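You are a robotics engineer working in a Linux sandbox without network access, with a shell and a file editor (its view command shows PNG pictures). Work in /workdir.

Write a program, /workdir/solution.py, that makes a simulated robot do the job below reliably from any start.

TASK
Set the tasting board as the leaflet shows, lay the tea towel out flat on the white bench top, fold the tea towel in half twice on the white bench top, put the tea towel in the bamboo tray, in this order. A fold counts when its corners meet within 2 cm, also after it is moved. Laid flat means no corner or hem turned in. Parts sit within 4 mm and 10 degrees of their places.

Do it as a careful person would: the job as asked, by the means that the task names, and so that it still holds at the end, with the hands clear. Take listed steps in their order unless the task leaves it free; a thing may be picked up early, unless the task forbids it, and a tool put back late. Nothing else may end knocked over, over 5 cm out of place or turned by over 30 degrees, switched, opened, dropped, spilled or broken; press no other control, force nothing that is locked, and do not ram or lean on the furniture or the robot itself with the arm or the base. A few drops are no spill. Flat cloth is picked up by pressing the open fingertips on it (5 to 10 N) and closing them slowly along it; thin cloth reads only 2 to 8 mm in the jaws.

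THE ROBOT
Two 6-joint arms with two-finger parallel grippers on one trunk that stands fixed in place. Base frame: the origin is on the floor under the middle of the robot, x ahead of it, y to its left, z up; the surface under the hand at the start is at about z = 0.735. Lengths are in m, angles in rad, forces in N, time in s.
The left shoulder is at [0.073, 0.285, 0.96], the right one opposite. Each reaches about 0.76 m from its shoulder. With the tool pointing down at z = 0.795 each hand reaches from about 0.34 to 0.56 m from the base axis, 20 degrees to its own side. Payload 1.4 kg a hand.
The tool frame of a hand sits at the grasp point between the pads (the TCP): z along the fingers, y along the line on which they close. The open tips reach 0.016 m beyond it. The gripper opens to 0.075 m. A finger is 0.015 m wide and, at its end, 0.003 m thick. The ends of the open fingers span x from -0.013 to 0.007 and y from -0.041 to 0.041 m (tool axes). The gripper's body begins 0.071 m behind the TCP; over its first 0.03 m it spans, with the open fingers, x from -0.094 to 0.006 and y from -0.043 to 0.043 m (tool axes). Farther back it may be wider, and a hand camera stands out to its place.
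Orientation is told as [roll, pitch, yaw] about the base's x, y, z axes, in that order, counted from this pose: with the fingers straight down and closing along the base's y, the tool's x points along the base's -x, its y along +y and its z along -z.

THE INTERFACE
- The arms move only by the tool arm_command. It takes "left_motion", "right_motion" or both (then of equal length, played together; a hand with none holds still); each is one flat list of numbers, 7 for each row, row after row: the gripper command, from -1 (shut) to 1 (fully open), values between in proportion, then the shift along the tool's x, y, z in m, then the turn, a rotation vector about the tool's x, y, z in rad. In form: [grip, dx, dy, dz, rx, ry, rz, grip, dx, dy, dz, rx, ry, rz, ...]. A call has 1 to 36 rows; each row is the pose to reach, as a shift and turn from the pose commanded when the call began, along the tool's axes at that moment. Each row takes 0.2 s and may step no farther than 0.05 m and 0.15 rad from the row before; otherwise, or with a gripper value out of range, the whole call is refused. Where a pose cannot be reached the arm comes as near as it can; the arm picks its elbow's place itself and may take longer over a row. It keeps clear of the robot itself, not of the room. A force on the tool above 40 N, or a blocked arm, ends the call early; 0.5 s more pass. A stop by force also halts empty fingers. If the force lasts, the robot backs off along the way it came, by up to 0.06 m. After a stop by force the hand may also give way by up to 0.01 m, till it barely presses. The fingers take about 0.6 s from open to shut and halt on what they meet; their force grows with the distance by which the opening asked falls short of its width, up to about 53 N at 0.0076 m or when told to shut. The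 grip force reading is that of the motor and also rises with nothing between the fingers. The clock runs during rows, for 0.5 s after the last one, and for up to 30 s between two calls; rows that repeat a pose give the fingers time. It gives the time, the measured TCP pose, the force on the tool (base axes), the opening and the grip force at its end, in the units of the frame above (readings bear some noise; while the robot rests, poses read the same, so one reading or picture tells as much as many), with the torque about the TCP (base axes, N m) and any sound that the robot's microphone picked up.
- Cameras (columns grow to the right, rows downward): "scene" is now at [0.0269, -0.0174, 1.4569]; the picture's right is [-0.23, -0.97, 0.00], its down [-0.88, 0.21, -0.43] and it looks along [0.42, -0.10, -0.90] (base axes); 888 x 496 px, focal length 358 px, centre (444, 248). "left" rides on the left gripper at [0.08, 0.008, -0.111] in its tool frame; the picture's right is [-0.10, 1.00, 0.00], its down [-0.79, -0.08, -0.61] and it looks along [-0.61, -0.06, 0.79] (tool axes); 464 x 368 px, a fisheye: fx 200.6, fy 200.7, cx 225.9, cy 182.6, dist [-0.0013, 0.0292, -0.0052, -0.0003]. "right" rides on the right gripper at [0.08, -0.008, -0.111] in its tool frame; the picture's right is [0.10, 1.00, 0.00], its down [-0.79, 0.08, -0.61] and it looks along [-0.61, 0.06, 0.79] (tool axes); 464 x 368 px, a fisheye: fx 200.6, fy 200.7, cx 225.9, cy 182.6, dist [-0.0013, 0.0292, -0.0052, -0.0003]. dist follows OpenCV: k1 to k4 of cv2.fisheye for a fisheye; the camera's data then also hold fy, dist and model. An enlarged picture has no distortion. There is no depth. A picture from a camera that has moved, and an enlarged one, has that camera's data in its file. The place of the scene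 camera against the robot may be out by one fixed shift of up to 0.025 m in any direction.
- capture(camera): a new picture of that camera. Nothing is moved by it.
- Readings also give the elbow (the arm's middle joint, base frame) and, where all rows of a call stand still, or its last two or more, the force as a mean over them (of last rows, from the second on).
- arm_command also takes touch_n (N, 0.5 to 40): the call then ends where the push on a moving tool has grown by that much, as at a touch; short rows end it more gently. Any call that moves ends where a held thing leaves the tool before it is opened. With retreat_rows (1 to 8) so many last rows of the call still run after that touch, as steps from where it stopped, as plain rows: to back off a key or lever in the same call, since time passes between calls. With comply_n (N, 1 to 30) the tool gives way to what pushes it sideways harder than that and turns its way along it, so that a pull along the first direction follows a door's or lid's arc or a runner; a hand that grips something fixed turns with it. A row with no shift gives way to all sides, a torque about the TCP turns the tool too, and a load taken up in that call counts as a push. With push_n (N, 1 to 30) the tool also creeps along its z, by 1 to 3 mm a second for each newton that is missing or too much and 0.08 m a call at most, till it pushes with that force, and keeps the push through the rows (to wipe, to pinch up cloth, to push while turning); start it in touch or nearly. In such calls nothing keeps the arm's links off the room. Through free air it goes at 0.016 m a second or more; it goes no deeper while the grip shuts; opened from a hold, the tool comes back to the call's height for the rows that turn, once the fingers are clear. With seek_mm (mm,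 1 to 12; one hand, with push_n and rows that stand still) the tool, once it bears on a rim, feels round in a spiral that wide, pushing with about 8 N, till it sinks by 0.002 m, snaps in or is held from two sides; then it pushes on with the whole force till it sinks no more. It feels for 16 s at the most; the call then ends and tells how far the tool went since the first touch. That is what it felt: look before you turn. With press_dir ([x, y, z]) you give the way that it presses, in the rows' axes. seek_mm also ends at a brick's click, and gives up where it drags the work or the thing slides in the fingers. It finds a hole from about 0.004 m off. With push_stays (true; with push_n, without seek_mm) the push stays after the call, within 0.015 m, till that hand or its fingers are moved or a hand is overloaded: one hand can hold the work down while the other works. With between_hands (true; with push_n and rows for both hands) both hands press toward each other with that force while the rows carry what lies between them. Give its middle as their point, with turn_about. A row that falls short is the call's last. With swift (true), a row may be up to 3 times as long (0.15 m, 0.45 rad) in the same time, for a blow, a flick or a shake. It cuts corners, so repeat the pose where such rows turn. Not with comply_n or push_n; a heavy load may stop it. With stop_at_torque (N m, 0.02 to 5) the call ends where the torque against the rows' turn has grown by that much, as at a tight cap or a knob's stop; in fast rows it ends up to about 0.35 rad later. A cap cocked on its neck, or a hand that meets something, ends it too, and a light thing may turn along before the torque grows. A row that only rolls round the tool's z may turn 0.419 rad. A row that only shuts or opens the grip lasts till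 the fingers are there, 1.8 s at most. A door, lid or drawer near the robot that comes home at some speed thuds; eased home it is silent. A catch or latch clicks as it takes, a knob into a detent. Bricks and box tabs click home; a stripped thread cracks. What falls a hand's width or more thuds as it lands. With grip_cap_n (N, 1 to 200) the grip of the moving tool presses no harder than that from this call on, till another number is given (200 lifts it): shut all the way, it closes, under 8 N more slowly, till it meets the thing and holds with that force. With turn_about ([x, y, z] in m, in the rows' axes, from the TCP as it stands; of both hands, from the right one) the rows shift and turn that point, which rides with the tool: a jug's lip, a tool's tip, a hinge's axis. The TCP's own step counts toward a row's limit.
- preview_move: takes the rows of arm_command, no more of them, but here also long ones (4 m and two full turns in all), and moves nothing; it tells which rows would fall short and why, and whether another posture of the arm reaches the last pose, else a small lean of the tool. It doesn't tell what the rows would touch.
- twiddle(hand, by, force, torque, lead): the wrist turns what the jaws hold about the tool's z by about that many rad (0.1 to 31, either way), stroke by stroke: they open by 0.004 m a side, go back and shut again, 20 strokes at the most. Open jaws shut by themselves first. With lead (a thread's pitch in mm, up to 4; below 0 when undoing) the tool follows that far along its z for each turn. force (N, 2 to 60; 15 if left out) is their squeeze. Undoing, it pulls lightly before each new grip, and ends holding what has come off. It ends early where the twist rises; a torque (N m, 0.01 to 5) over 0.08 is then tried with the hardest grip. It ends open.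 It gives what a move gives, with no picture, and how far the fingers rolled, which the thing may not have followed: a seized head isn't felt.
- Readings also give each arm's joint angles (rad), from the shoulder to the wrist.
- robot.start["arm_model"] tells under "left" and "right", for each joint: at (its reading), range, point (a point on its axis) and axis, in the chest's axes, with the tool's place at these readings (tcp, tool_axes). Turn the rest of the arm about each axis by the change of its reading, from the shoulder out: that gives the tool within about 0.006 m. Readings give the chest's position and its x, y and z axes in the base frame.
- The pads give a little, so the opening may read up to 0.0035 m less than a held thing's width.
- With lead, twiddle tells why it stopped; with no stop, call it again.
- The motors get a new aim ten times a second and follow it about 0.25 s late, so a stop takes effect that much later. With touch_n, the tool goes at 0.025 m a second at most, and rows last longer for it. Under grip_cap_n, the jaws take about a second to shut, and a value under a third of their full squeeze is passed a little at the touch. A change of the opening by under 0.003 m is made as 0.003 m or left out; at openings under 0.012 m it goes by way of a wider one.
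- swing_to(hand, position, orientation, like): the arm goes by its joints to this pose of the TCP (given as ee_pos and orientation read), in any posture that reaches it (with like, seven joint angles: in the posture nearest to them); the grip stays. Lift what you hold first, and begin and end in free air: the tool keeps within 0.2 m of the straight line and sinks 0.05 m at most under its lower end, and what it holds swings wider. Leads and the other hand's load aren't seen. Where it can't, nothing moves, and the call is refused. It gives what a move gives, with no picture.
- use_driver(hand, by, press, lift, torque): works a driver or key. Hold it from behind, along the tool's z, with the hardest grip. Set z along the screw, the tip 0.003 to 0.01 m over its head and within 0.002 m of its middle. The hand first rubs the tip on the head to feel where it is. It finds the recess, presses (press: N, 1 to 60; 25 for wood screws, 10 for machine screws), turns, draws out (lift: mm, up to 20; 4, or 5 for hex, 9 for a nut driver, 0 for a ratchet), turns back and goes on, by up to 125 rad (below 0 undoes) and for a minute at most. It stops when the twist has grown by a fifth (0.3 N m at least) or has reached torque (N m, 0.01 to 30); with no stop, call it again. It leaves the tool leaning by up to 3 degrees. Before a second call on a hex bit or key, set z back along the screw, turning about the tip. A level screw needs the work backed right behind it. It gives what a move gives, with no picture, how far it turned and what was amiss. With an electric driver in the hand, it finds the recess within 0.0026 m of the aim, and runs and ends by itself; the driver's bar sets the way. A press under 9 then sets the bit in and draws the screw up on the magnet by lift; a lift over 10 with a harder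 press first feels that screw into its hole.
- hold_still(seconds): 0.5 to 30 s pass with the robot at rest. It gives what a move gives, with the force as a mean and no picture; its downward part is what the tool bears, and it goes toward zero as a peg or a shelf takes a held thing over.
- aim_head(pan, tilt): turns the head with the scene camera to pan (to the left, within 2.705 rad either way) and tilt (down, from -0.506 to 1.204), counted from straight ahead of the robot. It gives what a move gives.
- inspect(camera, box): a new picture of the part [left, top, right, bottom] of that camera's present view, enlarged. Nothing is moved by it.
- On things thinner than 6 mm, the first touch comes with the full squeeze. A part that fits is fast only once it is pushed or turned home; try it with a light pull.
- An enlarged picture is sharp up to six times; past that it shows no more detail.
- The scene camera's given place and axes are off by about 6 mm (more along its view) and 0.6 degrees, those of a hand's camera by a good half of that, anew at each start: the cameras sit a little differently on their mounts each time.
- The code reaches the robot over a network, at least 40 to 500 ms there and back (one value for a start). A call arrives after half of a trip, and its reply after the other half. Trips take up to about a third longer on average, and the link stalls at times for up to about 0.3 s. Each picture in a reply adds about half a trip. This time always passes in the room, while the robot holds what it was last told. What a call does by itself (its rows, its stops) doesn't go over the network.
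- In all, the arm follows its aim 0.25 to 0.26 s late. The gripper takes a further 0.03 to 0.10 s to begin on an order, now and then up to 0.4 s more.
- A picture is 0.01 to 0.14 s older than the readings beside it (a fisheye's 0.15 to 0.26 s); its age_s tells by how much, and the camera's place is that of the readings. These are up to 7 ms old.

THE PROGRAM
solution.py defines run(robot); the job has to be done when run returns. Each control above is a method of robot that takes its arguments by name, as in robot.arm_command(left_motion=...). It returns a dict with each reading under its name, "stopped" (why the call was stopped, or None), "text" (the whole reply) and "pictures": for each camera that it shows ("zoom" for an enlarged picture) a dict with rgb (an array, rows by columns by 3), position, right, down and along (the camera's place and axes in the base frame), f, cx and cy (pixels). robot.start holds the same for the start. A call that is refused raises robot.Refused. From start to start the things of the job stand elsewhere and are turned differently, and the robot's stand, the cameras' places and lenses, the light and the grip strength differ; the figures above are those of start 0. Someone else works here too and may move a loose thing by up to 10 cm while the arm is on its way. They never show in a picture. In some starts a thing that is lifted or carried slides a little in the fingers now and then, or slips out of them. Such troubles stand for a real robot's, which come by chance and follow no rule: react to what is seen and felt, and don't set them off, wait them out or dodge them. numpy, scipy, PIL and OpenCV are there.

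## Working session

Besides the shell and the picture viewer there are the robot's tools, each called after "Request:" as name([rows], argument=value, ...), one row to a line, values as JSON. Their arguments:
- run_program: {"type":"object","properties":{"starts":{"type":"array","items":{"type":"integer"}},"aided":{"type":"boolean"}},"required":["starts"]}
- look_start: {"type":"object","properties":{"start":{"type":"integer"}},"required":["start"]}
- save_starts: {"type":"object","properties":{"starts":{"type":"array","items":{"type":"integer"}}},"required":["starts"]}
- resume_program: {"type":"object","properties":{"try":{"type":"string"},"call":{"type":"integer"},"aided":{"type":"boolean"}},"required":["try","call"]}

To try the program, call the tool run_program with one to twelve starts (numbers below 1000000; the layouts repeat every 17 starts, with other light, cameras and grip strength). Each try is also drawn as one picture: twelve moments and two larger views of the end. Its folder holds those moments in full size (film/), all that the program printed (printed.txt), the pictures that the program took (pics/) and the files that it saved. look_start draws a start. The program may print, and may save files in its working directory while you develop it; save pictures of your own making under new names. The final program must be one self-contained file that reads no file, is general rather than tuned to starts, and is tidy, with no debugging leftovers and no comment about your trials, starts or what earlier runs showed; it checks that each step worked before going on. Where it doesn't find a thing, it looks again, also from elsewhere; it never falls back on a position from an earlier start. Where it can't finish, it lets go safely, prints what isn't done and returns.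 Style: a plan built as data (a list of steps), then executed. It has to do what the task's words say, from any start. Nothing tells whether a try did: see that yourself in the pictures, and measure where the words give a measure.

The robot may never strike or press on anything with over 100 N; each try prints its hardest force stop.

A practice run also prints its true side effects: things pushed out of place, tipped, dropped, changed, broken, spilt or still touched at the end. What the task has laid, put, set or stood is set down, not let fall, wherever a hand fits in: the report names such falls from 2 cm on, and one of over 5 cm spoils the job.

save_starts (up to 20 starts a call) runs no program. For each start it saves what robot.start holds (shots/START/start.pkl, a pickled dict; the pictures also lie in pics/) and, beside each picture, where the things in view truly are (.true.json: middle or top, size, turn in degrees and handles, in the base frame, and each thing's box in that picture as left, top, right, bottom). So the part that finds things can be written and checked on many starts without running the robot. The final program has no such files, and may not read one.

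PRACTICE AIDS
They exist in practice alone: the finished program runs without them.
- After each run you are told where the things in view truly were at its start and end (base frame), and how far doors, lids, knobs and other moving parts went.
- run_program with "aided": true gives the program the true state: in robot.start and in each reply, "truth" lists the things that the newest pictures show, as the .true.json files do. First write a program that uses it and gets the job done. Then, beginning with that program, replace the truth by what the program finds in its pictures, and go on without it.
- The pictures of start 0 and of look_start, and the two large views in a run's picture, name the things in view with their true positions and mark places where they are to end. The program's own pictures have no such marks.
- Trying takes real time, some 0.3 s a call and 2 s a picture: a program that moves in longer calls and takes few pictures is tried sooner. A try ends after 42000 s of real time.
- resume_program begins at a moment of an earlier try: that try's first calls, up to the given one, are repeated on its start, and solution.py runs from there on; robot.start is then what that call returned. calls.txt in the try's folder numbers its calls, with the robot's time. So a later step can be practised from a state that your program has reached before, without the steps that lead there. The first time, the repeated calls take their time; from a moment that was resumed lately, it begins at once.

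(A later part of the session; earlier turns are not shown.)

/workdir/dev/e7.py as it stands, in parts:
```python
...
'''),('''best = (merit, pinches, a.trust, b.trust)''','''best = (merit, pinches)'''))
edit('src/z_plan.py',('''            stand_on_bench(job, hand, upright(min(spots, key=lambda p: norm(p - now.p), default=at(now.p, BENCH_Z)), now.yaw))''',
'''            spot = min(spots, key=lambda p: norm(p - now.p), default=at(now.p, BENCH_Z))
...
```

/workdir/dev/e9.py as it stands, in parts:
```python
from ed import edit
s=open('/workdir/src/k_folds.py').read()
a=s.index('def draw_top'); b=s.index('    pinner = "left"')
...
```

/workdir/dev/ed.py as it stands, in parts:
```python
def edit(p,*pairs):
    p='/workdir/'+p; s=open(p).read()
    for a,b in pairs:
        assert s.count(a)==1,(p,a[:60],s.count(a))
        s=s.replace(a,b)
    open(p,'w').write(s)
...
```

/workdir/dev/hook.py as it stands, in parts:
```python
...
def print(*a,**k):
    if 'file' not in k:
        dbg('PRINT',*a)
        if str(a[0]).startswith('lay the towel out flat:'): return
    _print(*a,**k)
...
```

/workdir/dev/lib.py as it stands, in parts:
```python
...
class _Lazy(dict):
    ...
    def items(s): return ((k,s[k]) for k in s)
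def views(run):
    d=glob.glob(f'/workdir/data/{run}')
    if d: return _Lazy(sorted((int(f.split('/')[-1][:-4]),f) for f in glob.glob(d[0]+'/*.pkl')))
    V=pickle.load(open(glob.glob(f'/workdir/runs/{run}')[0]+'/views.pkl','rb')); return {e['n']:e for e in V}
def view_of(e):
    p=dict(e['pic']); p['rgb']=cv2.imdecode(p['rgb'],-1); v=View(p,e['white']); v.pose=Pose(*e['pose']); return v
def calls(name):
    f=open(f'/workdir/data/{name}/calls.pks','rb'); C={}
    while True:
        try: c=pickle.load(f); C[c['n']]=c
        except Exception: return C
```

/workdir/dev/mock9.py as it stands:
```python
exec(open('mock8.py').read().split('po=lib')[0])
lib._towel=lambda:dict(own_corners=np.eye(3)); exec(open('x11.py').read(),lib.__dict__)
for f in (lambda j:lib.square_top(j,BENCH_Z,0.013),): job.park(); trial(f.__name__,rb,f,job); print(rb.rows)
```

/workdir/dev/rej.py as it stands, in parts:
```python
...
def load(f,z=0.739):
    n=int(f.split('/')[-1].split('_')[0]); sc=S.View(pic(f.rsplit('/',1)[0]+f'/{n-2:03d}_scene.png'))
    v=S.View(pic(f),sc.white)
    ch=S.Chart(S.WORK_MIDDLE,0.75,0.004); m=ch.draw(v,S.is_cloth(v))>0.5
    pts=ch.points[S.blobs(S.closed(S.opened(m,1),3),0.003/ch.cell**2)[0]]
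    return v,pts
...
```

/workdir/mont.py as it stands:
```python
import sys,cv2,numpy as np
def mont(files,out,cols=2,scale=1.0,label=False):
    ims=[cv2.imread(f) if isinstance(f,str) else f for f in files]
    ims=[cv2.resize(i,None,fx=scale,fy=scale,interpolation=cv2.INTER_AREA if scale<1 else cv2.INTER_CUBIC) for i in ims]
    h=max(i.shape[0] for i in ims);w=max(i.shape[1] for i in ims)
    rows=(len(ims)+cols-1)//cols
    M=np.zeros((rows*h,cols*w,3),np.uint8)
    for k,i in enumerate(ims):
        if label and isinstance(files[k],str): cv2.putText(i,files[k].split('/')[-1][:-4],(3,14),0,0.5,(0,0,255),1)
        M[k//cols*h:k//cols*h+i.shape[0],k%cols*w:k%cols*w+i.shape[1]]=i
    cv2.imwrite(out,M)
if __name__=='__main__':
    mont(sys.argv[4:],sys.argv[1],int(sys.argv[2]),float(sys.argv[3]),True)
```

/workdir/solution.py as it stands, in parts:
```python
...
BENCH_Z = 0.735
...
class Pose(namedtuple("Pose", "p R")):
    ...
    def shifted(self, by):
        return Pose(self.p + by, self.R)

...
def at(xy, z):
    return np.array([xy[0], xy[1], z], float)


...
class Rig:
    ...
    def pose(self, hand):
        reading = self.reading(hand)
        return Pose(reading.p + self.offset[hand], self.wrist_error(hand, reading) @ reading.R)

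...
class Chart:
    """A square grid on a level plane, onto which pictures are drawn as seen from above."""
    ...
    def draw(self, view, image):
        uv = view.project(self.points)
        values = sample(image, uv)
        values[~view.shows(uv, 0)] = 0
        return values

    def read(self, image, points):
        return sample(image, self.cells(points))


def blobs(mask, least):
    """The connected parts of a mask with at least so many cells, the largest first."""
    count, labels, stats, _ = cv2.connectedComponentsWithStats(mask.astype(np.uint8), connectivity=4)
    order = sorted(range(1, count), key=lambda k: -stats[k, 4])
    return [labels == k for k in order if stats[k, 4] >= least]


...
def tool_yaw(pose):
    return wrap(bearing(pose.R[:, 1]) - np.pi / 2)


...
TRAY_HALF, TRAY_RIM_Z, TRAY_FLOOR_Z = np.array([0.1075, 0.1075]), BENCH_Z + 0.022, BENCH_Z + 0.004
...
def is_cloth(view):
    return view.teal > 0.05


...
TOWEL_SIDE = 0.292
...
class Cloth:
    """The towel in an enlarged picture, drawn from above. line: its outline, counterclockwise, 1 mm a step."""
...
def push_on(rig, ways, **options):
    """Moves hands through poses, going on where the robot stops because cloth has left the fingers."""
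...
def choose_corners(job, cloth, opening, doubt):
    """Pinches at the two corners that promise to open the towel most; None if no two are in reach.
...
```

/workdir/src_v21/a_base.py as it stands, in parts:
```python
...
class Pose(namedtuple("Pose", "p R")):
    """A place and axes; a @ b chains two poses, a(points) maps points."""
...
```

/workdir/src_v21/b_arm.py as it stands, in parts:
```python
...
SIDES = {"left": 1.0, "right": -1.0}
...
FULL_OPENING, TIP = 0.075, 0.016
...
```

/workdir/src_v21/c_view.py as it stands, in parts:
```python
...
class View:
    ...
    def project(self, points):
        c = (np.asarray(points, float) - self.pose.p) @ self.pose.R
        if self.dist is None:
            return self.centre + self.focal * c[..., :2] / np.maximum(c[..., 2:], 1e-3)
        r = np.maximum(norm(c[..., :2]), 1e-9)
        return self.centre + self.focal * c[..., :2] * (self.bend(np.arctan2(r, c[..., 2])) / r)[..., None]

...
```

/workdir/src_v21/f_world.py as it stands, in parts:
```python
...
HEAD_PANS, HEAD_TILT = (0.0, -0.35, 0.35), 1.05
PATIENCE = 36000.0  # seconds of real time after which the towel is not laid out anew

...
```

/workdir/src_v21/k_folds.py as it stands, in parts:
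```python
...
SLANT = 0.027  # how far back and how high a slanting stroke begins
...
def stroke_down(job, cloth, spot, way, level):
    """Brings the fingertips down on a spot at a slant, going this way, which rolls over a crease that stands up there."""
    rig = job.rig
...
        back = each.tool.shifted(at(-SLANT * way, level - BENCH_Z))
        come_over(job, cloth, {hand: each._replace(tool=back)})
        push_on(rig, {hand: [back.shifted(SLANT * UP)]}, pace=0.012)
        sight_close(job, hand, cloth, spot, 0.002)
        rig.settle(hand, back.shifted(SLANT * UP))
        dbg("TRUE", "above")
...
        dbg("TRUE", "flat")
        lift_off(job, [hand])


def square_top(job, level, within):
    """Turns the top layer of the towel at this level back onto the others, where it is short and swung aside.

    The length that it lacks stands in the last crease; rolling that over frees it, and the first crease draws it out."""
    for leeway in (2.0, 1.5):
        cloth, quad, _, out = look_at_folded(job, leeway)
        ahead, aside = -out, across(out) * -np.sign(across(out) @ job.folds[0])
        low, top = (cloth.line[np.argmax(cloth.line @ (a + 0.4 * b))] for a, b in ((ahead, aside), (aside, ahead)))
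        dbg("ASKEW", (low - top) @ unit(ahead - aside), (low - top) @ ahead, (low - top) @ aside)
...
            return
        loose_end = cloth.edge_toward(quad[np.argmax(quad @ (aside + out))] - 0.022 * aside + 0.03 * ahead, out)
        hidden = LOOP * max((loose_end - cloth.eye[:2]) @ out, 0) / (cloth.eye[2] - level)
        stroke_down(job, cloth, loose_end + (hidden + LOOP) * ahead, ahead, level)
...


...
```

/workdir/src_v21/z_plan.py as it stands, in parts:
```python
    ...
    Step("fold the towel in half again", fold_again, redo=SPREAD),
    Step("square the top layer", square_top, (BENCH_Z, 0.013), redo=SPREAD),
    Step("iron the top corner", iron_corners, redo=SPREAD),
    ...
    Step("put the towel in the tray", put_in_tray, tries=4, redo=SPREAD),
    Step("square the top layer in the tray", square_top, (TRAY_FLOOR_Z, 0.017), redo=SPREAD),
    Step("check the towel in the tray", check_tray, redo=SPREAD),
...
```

View /workdir/pics/a.png

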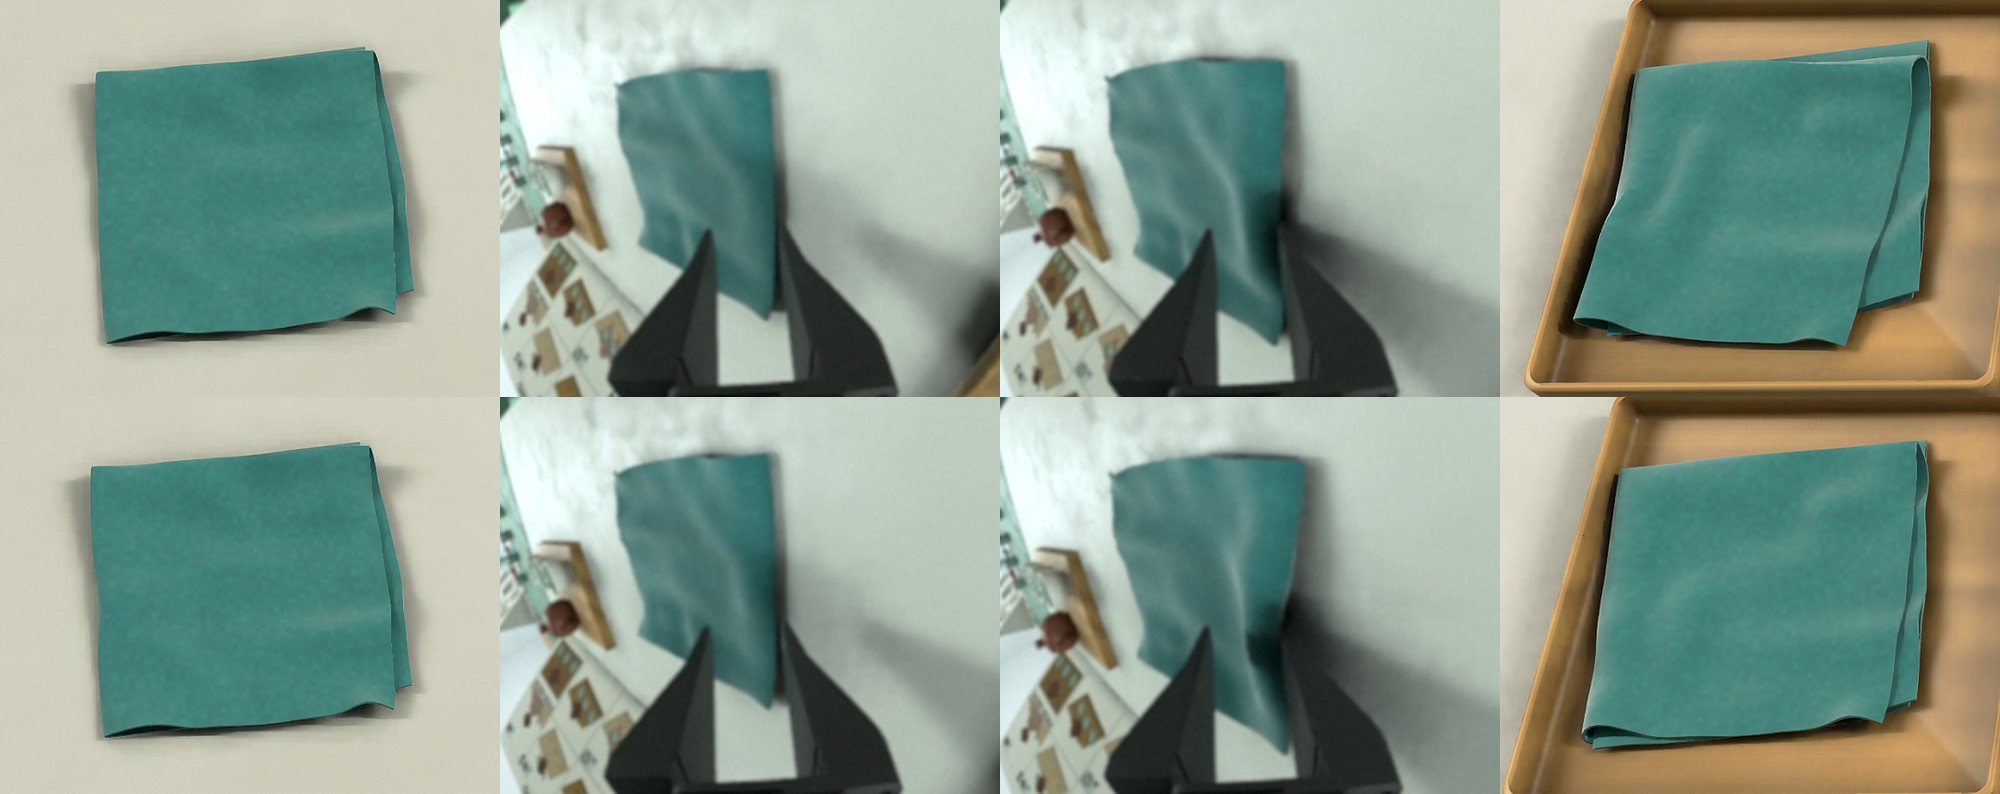

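```bash
cd /workdir; grep -E "ASKEW|TRUE (above|flat)|seen" runs/091_start270/dbg.txt | grep -v PRINT | awk '$1>165||$1<60' | sed 's/\[\[.*\], \[/[/' | cut -c1-150; cd dev; cat > t81.py <<'E'
from lib import *
name='091_start270'; M=pickle.load(open(f'/workdir/runs/{name}/marks.pkl','rb')); V=views(name); T=[]
for i,m in enumerate(M):
    if m['tag']=='look' and (i==len(M)-1 or M[i+1]['tag']=='above' or M[i-1]['tag']=='flat'):
        e=V[m['n']]; v=view_of(e); im=np.ascontiguousarray(np.array(e['pic']['rgb'])[...,::-1])
        for x in M[i+1:i+5]:
            if x['tag'] not in('above','flat'): break
            h=min(SIDES,key=lambda h:x['tools'][h][0][2]); t=Pose(*x['tools'][h])
            for s in(-1,1):
                P=[tuple(np.round(v.project(t([a,s*0.0165,TIP]))).astype(int).tolist()) for a in(-0.007,0.007)]; cv2.line(im,*P,(0,0,255) if x['tag']=='flat' else (255,0,0),3)
        T.append(im[:,124:764])
cv2.imwrite('/workdir/pics/a.png',np.vstack([np.hstack(T[:3]),np.hstack(T[3:6])]))
E
python3 t81.py
```

```text
  18  863.9 ASKEW 0.0323 0.0235 -0.0222
  22  874.8 cloth seen right [-3.281  4.362 -4.69 ] [-0.362  1.707 -1.322] 0.8614
  24  876.1 tip seen right [1.  5.5 0. ] 0.7625 [2.77  0.204 3.898]
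  25  878.1 TRUE above 0.28 0.761 [476, -91, 738]] ('r', [324, -73, 763], 29.1)
  26  881.0 TRUE flat 0.28 0.761 [479, -89, 738]] ('r', [352, -73, 740], 29.1)
  31  890.1 cloth seen right [ 0.864  1.753 -3.968] [ 0.652 -0.592  0.975] 0.6011
  33  891.5 tip seen right [-2.   1.5  0. ] 0.9757 [-2.766  0.393  4.295]
  34  893.5 TRUE above 0.28 0.761 [479, -89, 738]] ('r', [462, 6, 765], 29.1)
  35  896.4 TRUE flat 0.27 0.748 [480, -88, 738]] ('r', [464, 31, 742], 29.1)
  40  905.7 ASKEW 0.0163 0.0121 -0.0109
  44  914.5 cloth seen right [-3.223  4.516 -5.212] [ 0.243  0.018 -0.168] 0.9655
  46  915.7 tip seen right [-0.5  4.5  0. ] 0.8024 [2.711 0.138 5.212]
  47  917.8 TRUE above 0.28 0.754 [477, -90, 738]] ('r', [323, -73, 762], 29.1)
  48  920.6 TRUE flat 0.27 0.754 [484, -86, 738]] ('r', [354, -73, 741], 29.1)
  53  929.6 cloth seen right [ 3.496  9.559 -5.375] [ 1.453 -0.027  2.289] 0.7552
  55  930.9 tip seen right [2. 7. 0.] 0.9745 [-2.817 -0.887  6.234]
  56  933.0 TRUE above 0.27 0.754 [484, -86, 738]] ('r', [460, 20, 763], 29.1)
  57  935.8 TRUE flat 0.27 0.748 [488, -80, 738]] ('r', [465, 44, 744], 29.1)
 166 1101.7 ASKEW 0.0412 0.0304 -0.0278
 170 1112.7 cloth seen left [ 2.135 -6.631  3.375] [-0.509 -0.543 -0.789] 0.5395
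 172 1113.7 tip seen left [1.5 1.5 0. ] 0.9255 [-0.623  7.624 -3.035]
 173 1115.8 TRUE above 0.28 0.762 [353, 266, 742]] ('l', [358, 424, 765], 29.8)
 174 1118.4 TRUE flat 0.27 0.761 [353, 266, 742]] ('l', [358, 402, 743], 29.8)
 179 1127.4 cloth seen left [  7.433 -11.225   2.032] [ 0.214 -0.266 -0.03 ] 0.7319
 181 1128.7 tip seen left [ 6.5 -4.   0. ] 0.9349 [-0.707  7.39  -1.881]
 182 1130.8 TRUE above 0.28 0.761 [353, 266, 742]] ('l', [462, 304, 767], 29.8)
 183 1133.6 TRUE flat 0.27 0.752 [353, 266, 742]] ('l', [486, 303, 741], 29.8)
 188 1140.1 ASKEW 0.0192 0.0164 -0.0107
 192 1150.6 cloth seen left [ 3.127 -6.463  2.204] [ 0.048 -0.651 -0.167] 0.4545
 194 1151.6 tip seen left [ 12. -12.   0.] 0.745 [ 9.332 -5.525 -2.117]
 195 1153.7 TRUE above 0.27 0.756 [353, 266, 742]] ('l', [358, 415, 767], 29.8)
 196 1156.6 TRUE flat 0.27 0.756 [353, 266, 742]] ('l', [356, 403, 757], 29.4)
 201 1165.5 cloth seen left [ 6.041 -7.666  4.889] [-0.479 -0.168  0.705] 0.7664
 203 1166.8 tip seen left [0. 0. 0.] 0.0 [-5.862  7.79  -4.738]
 205 1168.2 cloth seen left [-0.127 -0.569 -0.701] [-0.    -0.     0.597] 0.7196
 206 1170.2 TRUE above 0.27 0.756 [353, 266, 742]] ('l', [463, 308, 766], 29.8)
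 207 1172.9 TRUE flat 0.27 0.752 [353, 266, 742]] ('l', [483, 311, 737], 29.8)Traceback (most recent call last):
  File "/workdir/dev/t81.py", line 11, in <module>
    T.append(im[:,124:764])
             ~~^^^^^^^^^^^
IndexError: too many indices for array: array is 1-dimensional, but 2 were indexed
```

View /workdir/pics/a.png

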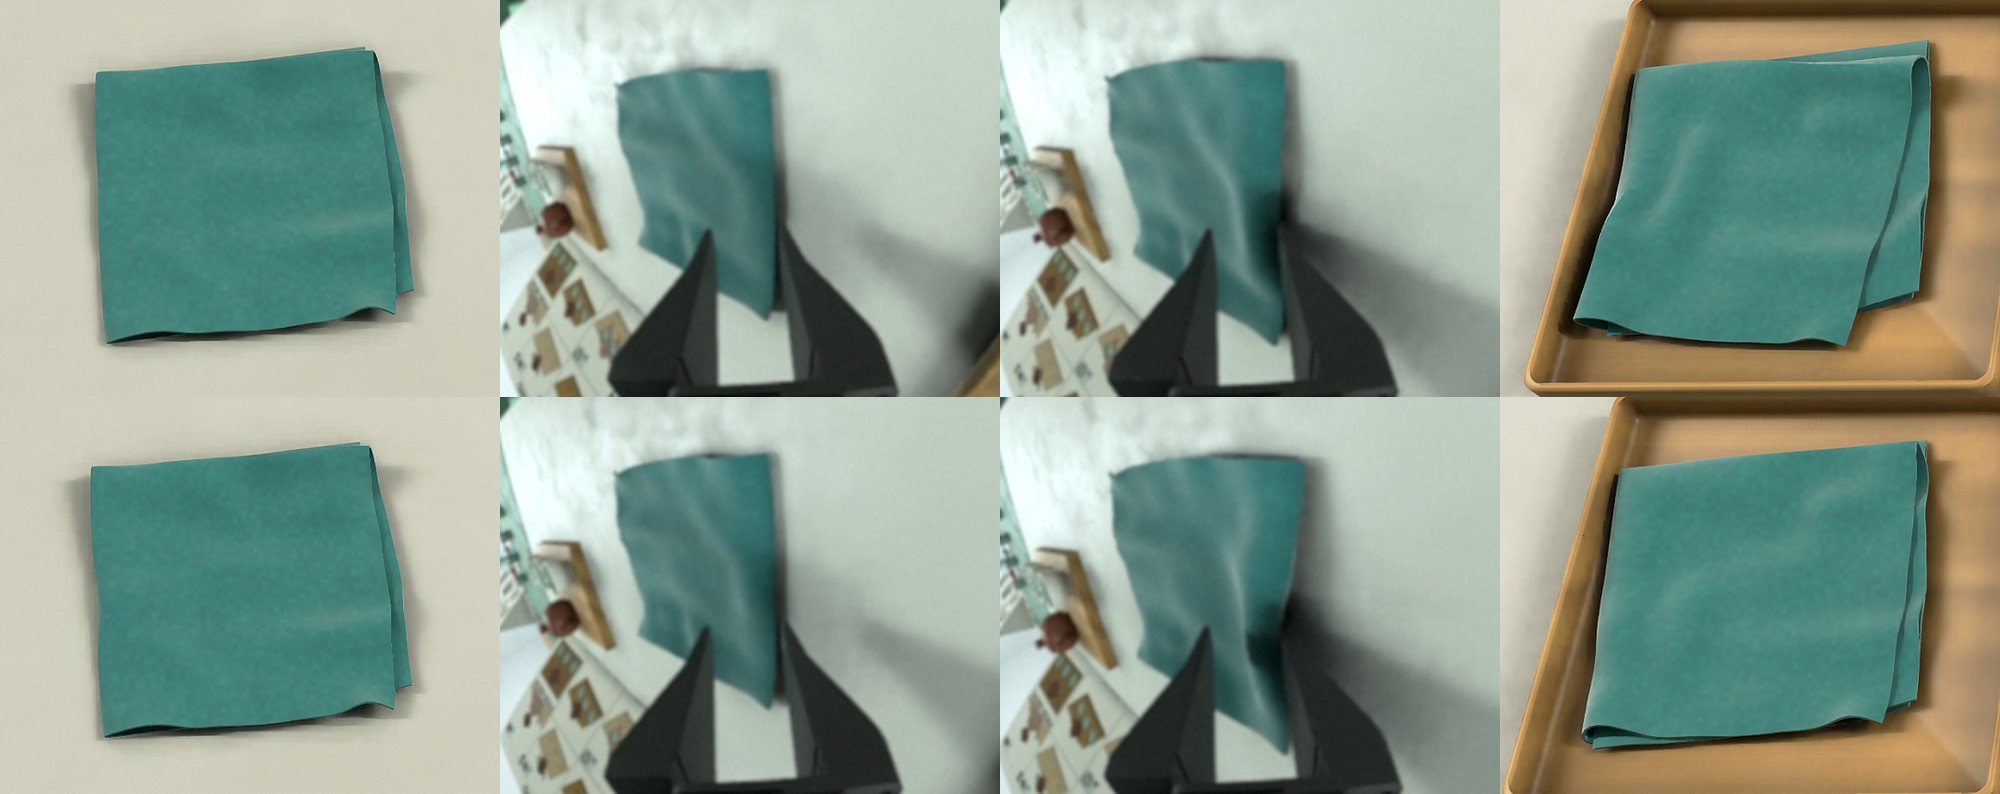

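```bash
cd /workdir/dev; python3 - <<'E'
import pickle,numpy as np
f=open('/workdir/data/091_start270/calls.pks','rb')
while True:
    try: c=pickle.load(f)
    except Exception: break
    if c['n'] in (173,174,175,176,194,195,196,197,198):
        st=c['st']; k=dict(c['k']); m=k.pop('left_motion',None)
        print(c['n'],c.get('name'),k,None if m is None else len(m)//7,st['left_ee_pos'],st['left_orientation'],st['left_contact_force'],st.get('stopped'),np.round(c['aim']['left'][0],4))
E
sed -i "s/im=np.ascontiguousarray(np.array(e\['pic'\]\['rgb'\])\[...,::-1\])/im=cv2.imdecode(np.frombuffer(e['pic']['rgb'],np.uint8),1)[...,::-1].copy()/" t81.py; python3 t81.py; sed -n '/def move/,/def grip/p' ../src/b_arm.py; sed -n '/def settle/,/^$/p' ../src/b_arm.py;  sed -n '/def ahead/,/^$/p' ../src/b_arm.py
```

```text
173 None {} 6 [0.3548, 0.4248, 0.778] [-0.07, -0.012, -1.527] [1.1, 0.2, 1.8] None [0.3634 0.4284 0.7777]
174 None {} 10 [0.3549, 0.4023, 0.7558] [-0.07, 0.003, -1.527] [-0.3, 0.9, 7.4] None [0.3531 0.4254 0.7737]
175 None {} 5 [0.3547, 0.4035, 0.8066] [-0.07, 0.009, -1.526] [0.7, 1.2, -1.0] None [0.345  0.3921 0.7412]
176 None {} 20 [0.4546, 0.3112, 0.8923] [-0.018, -0.433, 0.045] [6.0, 0.4, -0.2] None [0.3595 0.4026 0.8119]
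195 None {} 6 [0.3446, 0.4285, 0.7785] [-0.059, -0.007, -1.393] [1.7, 0.9, 0.5] None [0.3619 0.4149 0.7763]
196 None {} 11 [0.3432, 0.4173, 0.7692] [-0.063, 0.089, -1.374] [-3.5, 1.2, 16.9] None [0.3436 0.4282 0.7738]
197 None {} 6 [0.3428, 0.4186, 0.8205] [-0.056, 0.102, -1.372] [-0.6, 0.4, -1.7] None [0.3372 0.3944 0.7409]
198 None {} 19 [0.4531, 0.3147, 0.8925] [-0.016, -0.557, 0.173] [3.8, -0.1, 0.4] None [0.3475 0.4179 0.8254]
    def move(self, routes, opening=None, pace=0.03, turn=0.11, press=0.0, then_press=0.0):
        """Takes hands from where they are through poses; they may press down all the way, or at its end.

        The pace, in m a row, may be given for each leg."""
        legs = range(max(map(len, routes.values())))
        paces = np.broadcast_to(pace, len(legs))
        routes = {hand: [self.reading(hand)] + [self.as_read(hand, way[min(leg, len(way) - 1)]) for leg in legs]
                  for hand, way in routes.items()}
        counts = [max(rows_between(*way[leg:leg + 2], paces[leg], turn) for way in routes.values()) for leg in legs]
        rows = {}
        for hand, way in routes.items():
            poses = [way[leg].toward(way[leg + 1], (k + 1) / counts[leg]) for leg in legs for k in range(counts[leg])]
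            q, drag, aims = joints_for(hand, way[0]), self.drag[hand], []
            for pose in poses:
                last, q = q, joints_for(hand, pose)
                drag = np.clip(drag + 8 * (q - last), -JOINT_DRAG, JOINT_DRAG)
                aims.append(self.ahead(hand, pose, drag + wind_up(hand, q, -press * UP) if press else drag))
            if then_press:
                aims.append(self.ahead(hand, poses[-1], drag + wind_up(hand, q, -then_press * UP)))
            self.drag[hand] = drag
            goal = self.opening[hand] if opening is None else opening
            rows[hand] = list(zip(aims, np.linspace(self.opening[hand], goal, len(aims) + 1)[1:]))
        swift = bool(paces.max() > 0.05)
        self.play(self.spaced(rows, swift), **({"swift": True} if swift else {}))

    @staticmethod
    def ahead(hand, pose, lead):
        """The aim that lies ahead of a pose by these joint angles."""
        q = joints_for(hand, pose)
        return arm_at(hand, q + lead)[0] @ (arm_at(hand, q)[0].inverse() @ pose)

    def spaced(self, rows, swift=False):
        """The rows, with more put in where a step would be too long."""
        result, last = {hand: [] for hand in rows}, {hand: self.aim[hand] for hand in rows}
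        longest = np.array([0.049, 0.148]) * (3 if swift else 1)
        for row in zip(*rows.values()):
            count = max(rows_between(last[hand], aim, *longest) for hand, (aim, _) in zip(rows, row))
            for hand, (aim, opening) in zip(rows, row):
                result[hand] += [(last[hand].toward(aim, (k + 1) / count), opening) for k in range(count)]
                last[hand] = aim
        return result

    def settle(self, hand, pose, sink=False, press=0.0):
        """Backs a hand off and brings it down onto a pose close by; with sink, it only goes on down, and may press.

        Each joint turns the same way every time, so that its friction and play repeat."""
        pose = self.as_read(hand, pose)
        rise = joints_for(hand, pose.shifted(0.007 * UP)) - joints_for(hand, pose)
        way = np.where(rise < -1e-5, -1.0, 1.0)
        lead, back = -way * self.friction[hand], rise + 0.006 * way
        if sink:
            aims = [self.ahead(hand, self.reading(hand).toward(pose, share), lead) for share in (0.25, 0.5, 0.75, 1)]
            if press:
                aims.append(self.ahead(hand, pose, lead + wind_up(hand, joints_for(hand, pose), -press * UP)))
        else:
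            leads = [back + 1.5 * way * JOINT_DRAG] * 2 + [lead + share * back for share in (1, 0.6, 0.3, 0)]
            aims = [self.ahead(hand, pose, each) for each in leads]
        self.play(self.spaced({hand: [(aim, self.opening[hand]) for aim in aims]}))
        self.drag[hand] = -way * JOINT_DRAG
        if not sink:
            felt = np.clip(-way * self.lead(hand), -0.03, 0.045)
            self.friction[hand] = 0.35 * self.friction[hand] + 0.65 * felt

    def grip(self, hands, opening, rows=1, **options):
    def settle(self, hand, pose, sink=False, press=0.0):
        """Backs a hand off and brings it down onto a pose close by; with sink, it only goes on down, and may press.

    def ahead(hand, pose, lead):
        """The aim that lies ahead of a pose by these joint angles."""
        q = joints_for(hand, pose)
        return arm_at(hand, q + lead)[0] @ (arm_at(hand, q)[0].inverse() @ pose)
```

View /workdir/pics/a.png

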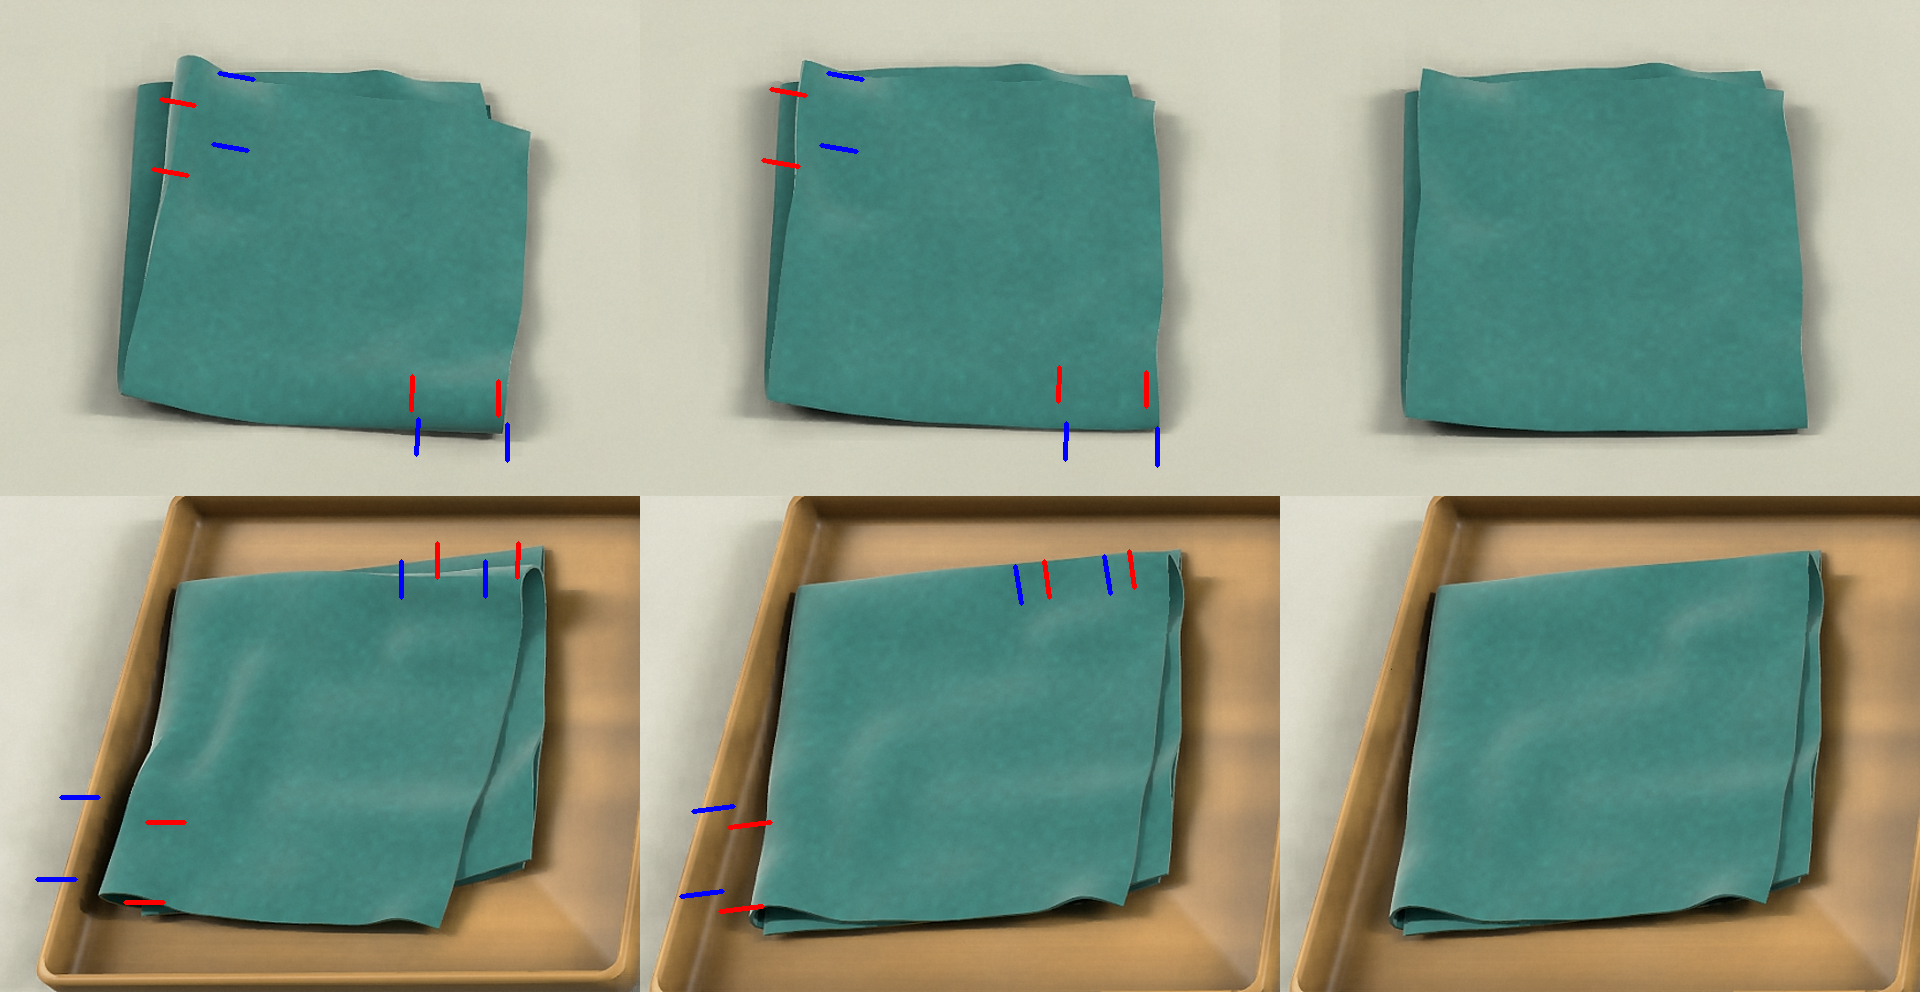

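```bash
cd /workdir/dev; python3 - <<'E'
from ed import edit
edit('src/k_folds.py',('''        push_on(rig, {hand: [back.shifted(at(SLANT * way, 0.003))]}, pace=0.004, then_press=6.0)
''','''        for run in (SLANT, SLANT + 0.012):
            push_on(rig, {hand: [back.shifted(at(run * way, 0.003))]}, pace=0.004, then_press=6.0)
            if rig.pose(hand).p[2] < back.p[2] + 0.01:
                break
'''.replace('run','stroke')),('for leeway in (2.0, 1.5):','for leeway in (2.4, 1.8, 1.3):'))
edit('src/z_plan.py',('(BENCH_Z, 0.013)','(BENCH_Z, 0.014)'),('(TRAY_FLOOR_Z, 0.017)','(TRAY_FLOOR_Z, 0.016)'))
E
grep -n "PATIENCE" ../src/*.py; sed -i 's/^PATIENCE = 36000/PATIENCE = 13300/' ../src/f_world.py; python3 build.py x2.py
(timeout 60 python3 mock9.py 2>&1 | tail -3 | cut -c1-200) & timeout 70 python3 mock.py 0 2>&1 | tail -30 | cut -c1-160; wait
cat > mock10.py <<'E'
exec(open('mock8.py').read().split('e=views')[0])
import time
M=pickle.load(open('/workdir/runs/072_start270/marks.pkl','rb')); W=views('072_start270'); k=0
for m in M:
    if m['tag']=='look' and k<5:
        v=view_of(W[m['n']]); ch=Chart([0.42,0],0.4,0.004); c=Cloth(v,ch.points[blobs(ch.draw(v,is_cloth(v))>0.5,100)[0]])
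        if c.area<0.7*TOWEL_SIDE**2: k+=1; p=choose_corners(job,c,0.041,0); print(m['n'],round(c.area/TOWEL_SIDE**2,2),p and [(h,round(tool_yaw(e.tool),2)) for h,e in p.items()])
E
timeout 60 python3 mock10.py; python3 build.py final; python3 -m pyflakes ../solution.py 2>&1 | head; grep -n "dbg\|PATIENCE" ../solution.py; awk 'length>125' ../solution.py; sed -n '/^def stroke_down/,/^def into_tray/p' ../solution.py
```

```text
../src/f_world.py:6:PATIENCE = 36000.0  # seconds of real time after which the towel is not laid out anew
../src/f_world.py:53:        return time.time() - self.began < PATIENCE
3258 lines
<lambda> 188
0 [ 0.41 -0.09] over hemlay i0 i1 i2 i3 n 4 sq 1 sq 1 
 crease pinches ('right', [0.41, -0.233], [0.0, 0.0, -1.0], 1.57, 0.83) ('left', [0.41, 0.043], [0.0, -0.12, -0.99], -1.57, 0.88)
f1 [ 0.41 -0.07] 0.00 0.00 iron 2 
 lengthwise [0.0, np.float64(0.0)] -0.3 1

 slide right 4.9388956545931535 1.2707962830835084 [ 0.463 -0.075] [ 0.41  -0.095  0.752] 0.0
s1.3 turn 
 crease pinches ('right', [0.394, -0.148], [0.21, 0.69, -0.7], 1.27, 0.64) ('left', [0.427, -0.042], [-0.2, -0.63, -0.75], -1.87, np.float64(0.35))
f2 [ 0.41 -0.03] 0.00 0.00 iron 3 
 slide right 4.8813057064045084 -1.5707963705062848 [ 0.463 -0.035] [ 0.36   -0.0755  0.752 ] 1.5707963267948966
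s-1.6 turn chk tray 
276 0.27 [('right', 0.45), ('left', 0.91)]
310 0.3 [('left', -0.78), ('right', -0.72)]
353 0.43 [('left', -1.67), ('right', 0.01)]
484 0.5 [('left', 0.87), ('right', -0.87)]
487 0.5 [('left', 0.86), ('right', -0.87)]
3102 lines
python3.13: No module named pyflakes
1116:PATIENCE = 13300.0  # seconds of real time after which the towel is not laid out anew
1163:        return time.time() - self.began < PATIENCE
def stroke_down(job, cloth, spot, way, level):
    """Brings the fingertips down on a spot at a slant, going this way, which rolls over a crease that stands up there."""
    rig = job.rig
    for hand, each in (easiest_pinch(job, [Nip(spot, across(way), 0.03)], tray_open=True) or {}).items():
        back = each.tool.shifted(at(-SLANT * way, level - BENCH_Z))
        come_over(job, cloth, {hand: each._replace(tool=back)})
        push_on(rig, {hand: [back.shifted(SLANT * UP)]}, pace=0.012)
        sight_close(job, hand, cloth, spot, 0.002)
        rig.settle(hand, back.shifted(SLANT * UP))
        for stroke in (SLANT, SLANT + 0.012):
            push_on(rig, {hand: [back.shifted(at(stroke * way, 0.003))]}, pace=0.004, then_press=6.0)
            if rig.pose(hand).p[2] < back.p[2] + 0.01:
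                break
        lift_off(job, [hand])


def square_top(job, level, within):
    """Turns the top layer of the towel at this level back onto the others, where it is short and swung aside.

    The length that it lacks stands in the last crease; rolling that over frees it, and the first crease draws it out."""
    for leeway in (2.4, 1.8, 1.3):
        cloth, quad, _, out = look_at_folded(job, leeway)
        ahead, aside = -out, across(out) * -np.sign(across(out) @ job.folds[0])
        low, top = (cloth.line[np.argmax(cloth.line @ (a + 0.4 * b))] for a, b in ((ahead, aside), (aside, ahead)))
        if not within < (low - top) @ unit(ahead - aside) < 1.25 * leeway * CORNERS_MEET:
            return
        loose_end = cloth.edge_toward(quad[np.argmax(quad @ (aside + out))] - 0.022 * aside + 0.03 * ahead, out)
        hidden = LOOP * max((loose_end - cloth.eye[:2]) @ out, 0) / (cloth.eye[2] - level)
        stroke_down(job, cloth, loose_end + (hidden + LOOP) * ahead, ahead, level)
        stroke_down(job, cloth, cloth.edge_toward(cloth.middle + 0.04 * ahead, -aside) + 0.008 * aside, -aside, level)


def corners_apart(job, cloth, quad):
    return cloth.tips_apart(quad[np.argmin(quad @ sum(job.folds))])


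def check_corners(job):
    """Checks, while there is time to fold anew, that the corners meet."""
    cloth, quad, _, _ = look_at_folded(job)
    if corners_apart(job, cloth, quad) > TIPS_MEET and job.has_time():
        raise Undone("the corners of the folded towel don't meet")


def into_tray(job):
```

```bash
cd /workdir && cp solution.py final_v22.py && rm -rf src_v22 && cp -r src src_v22 && grep -n "PATIENCE" solution.py && wc -l solution.py && python3 -c "import ast;ast.parse(open('solution.py').read())"
```

```text
1116:PATIENCE = 13300.0  # seconds of real time after which the towel is not laid out anew
1163:        return time.time() - self.began < PATIENCE
3102 solution.py
```

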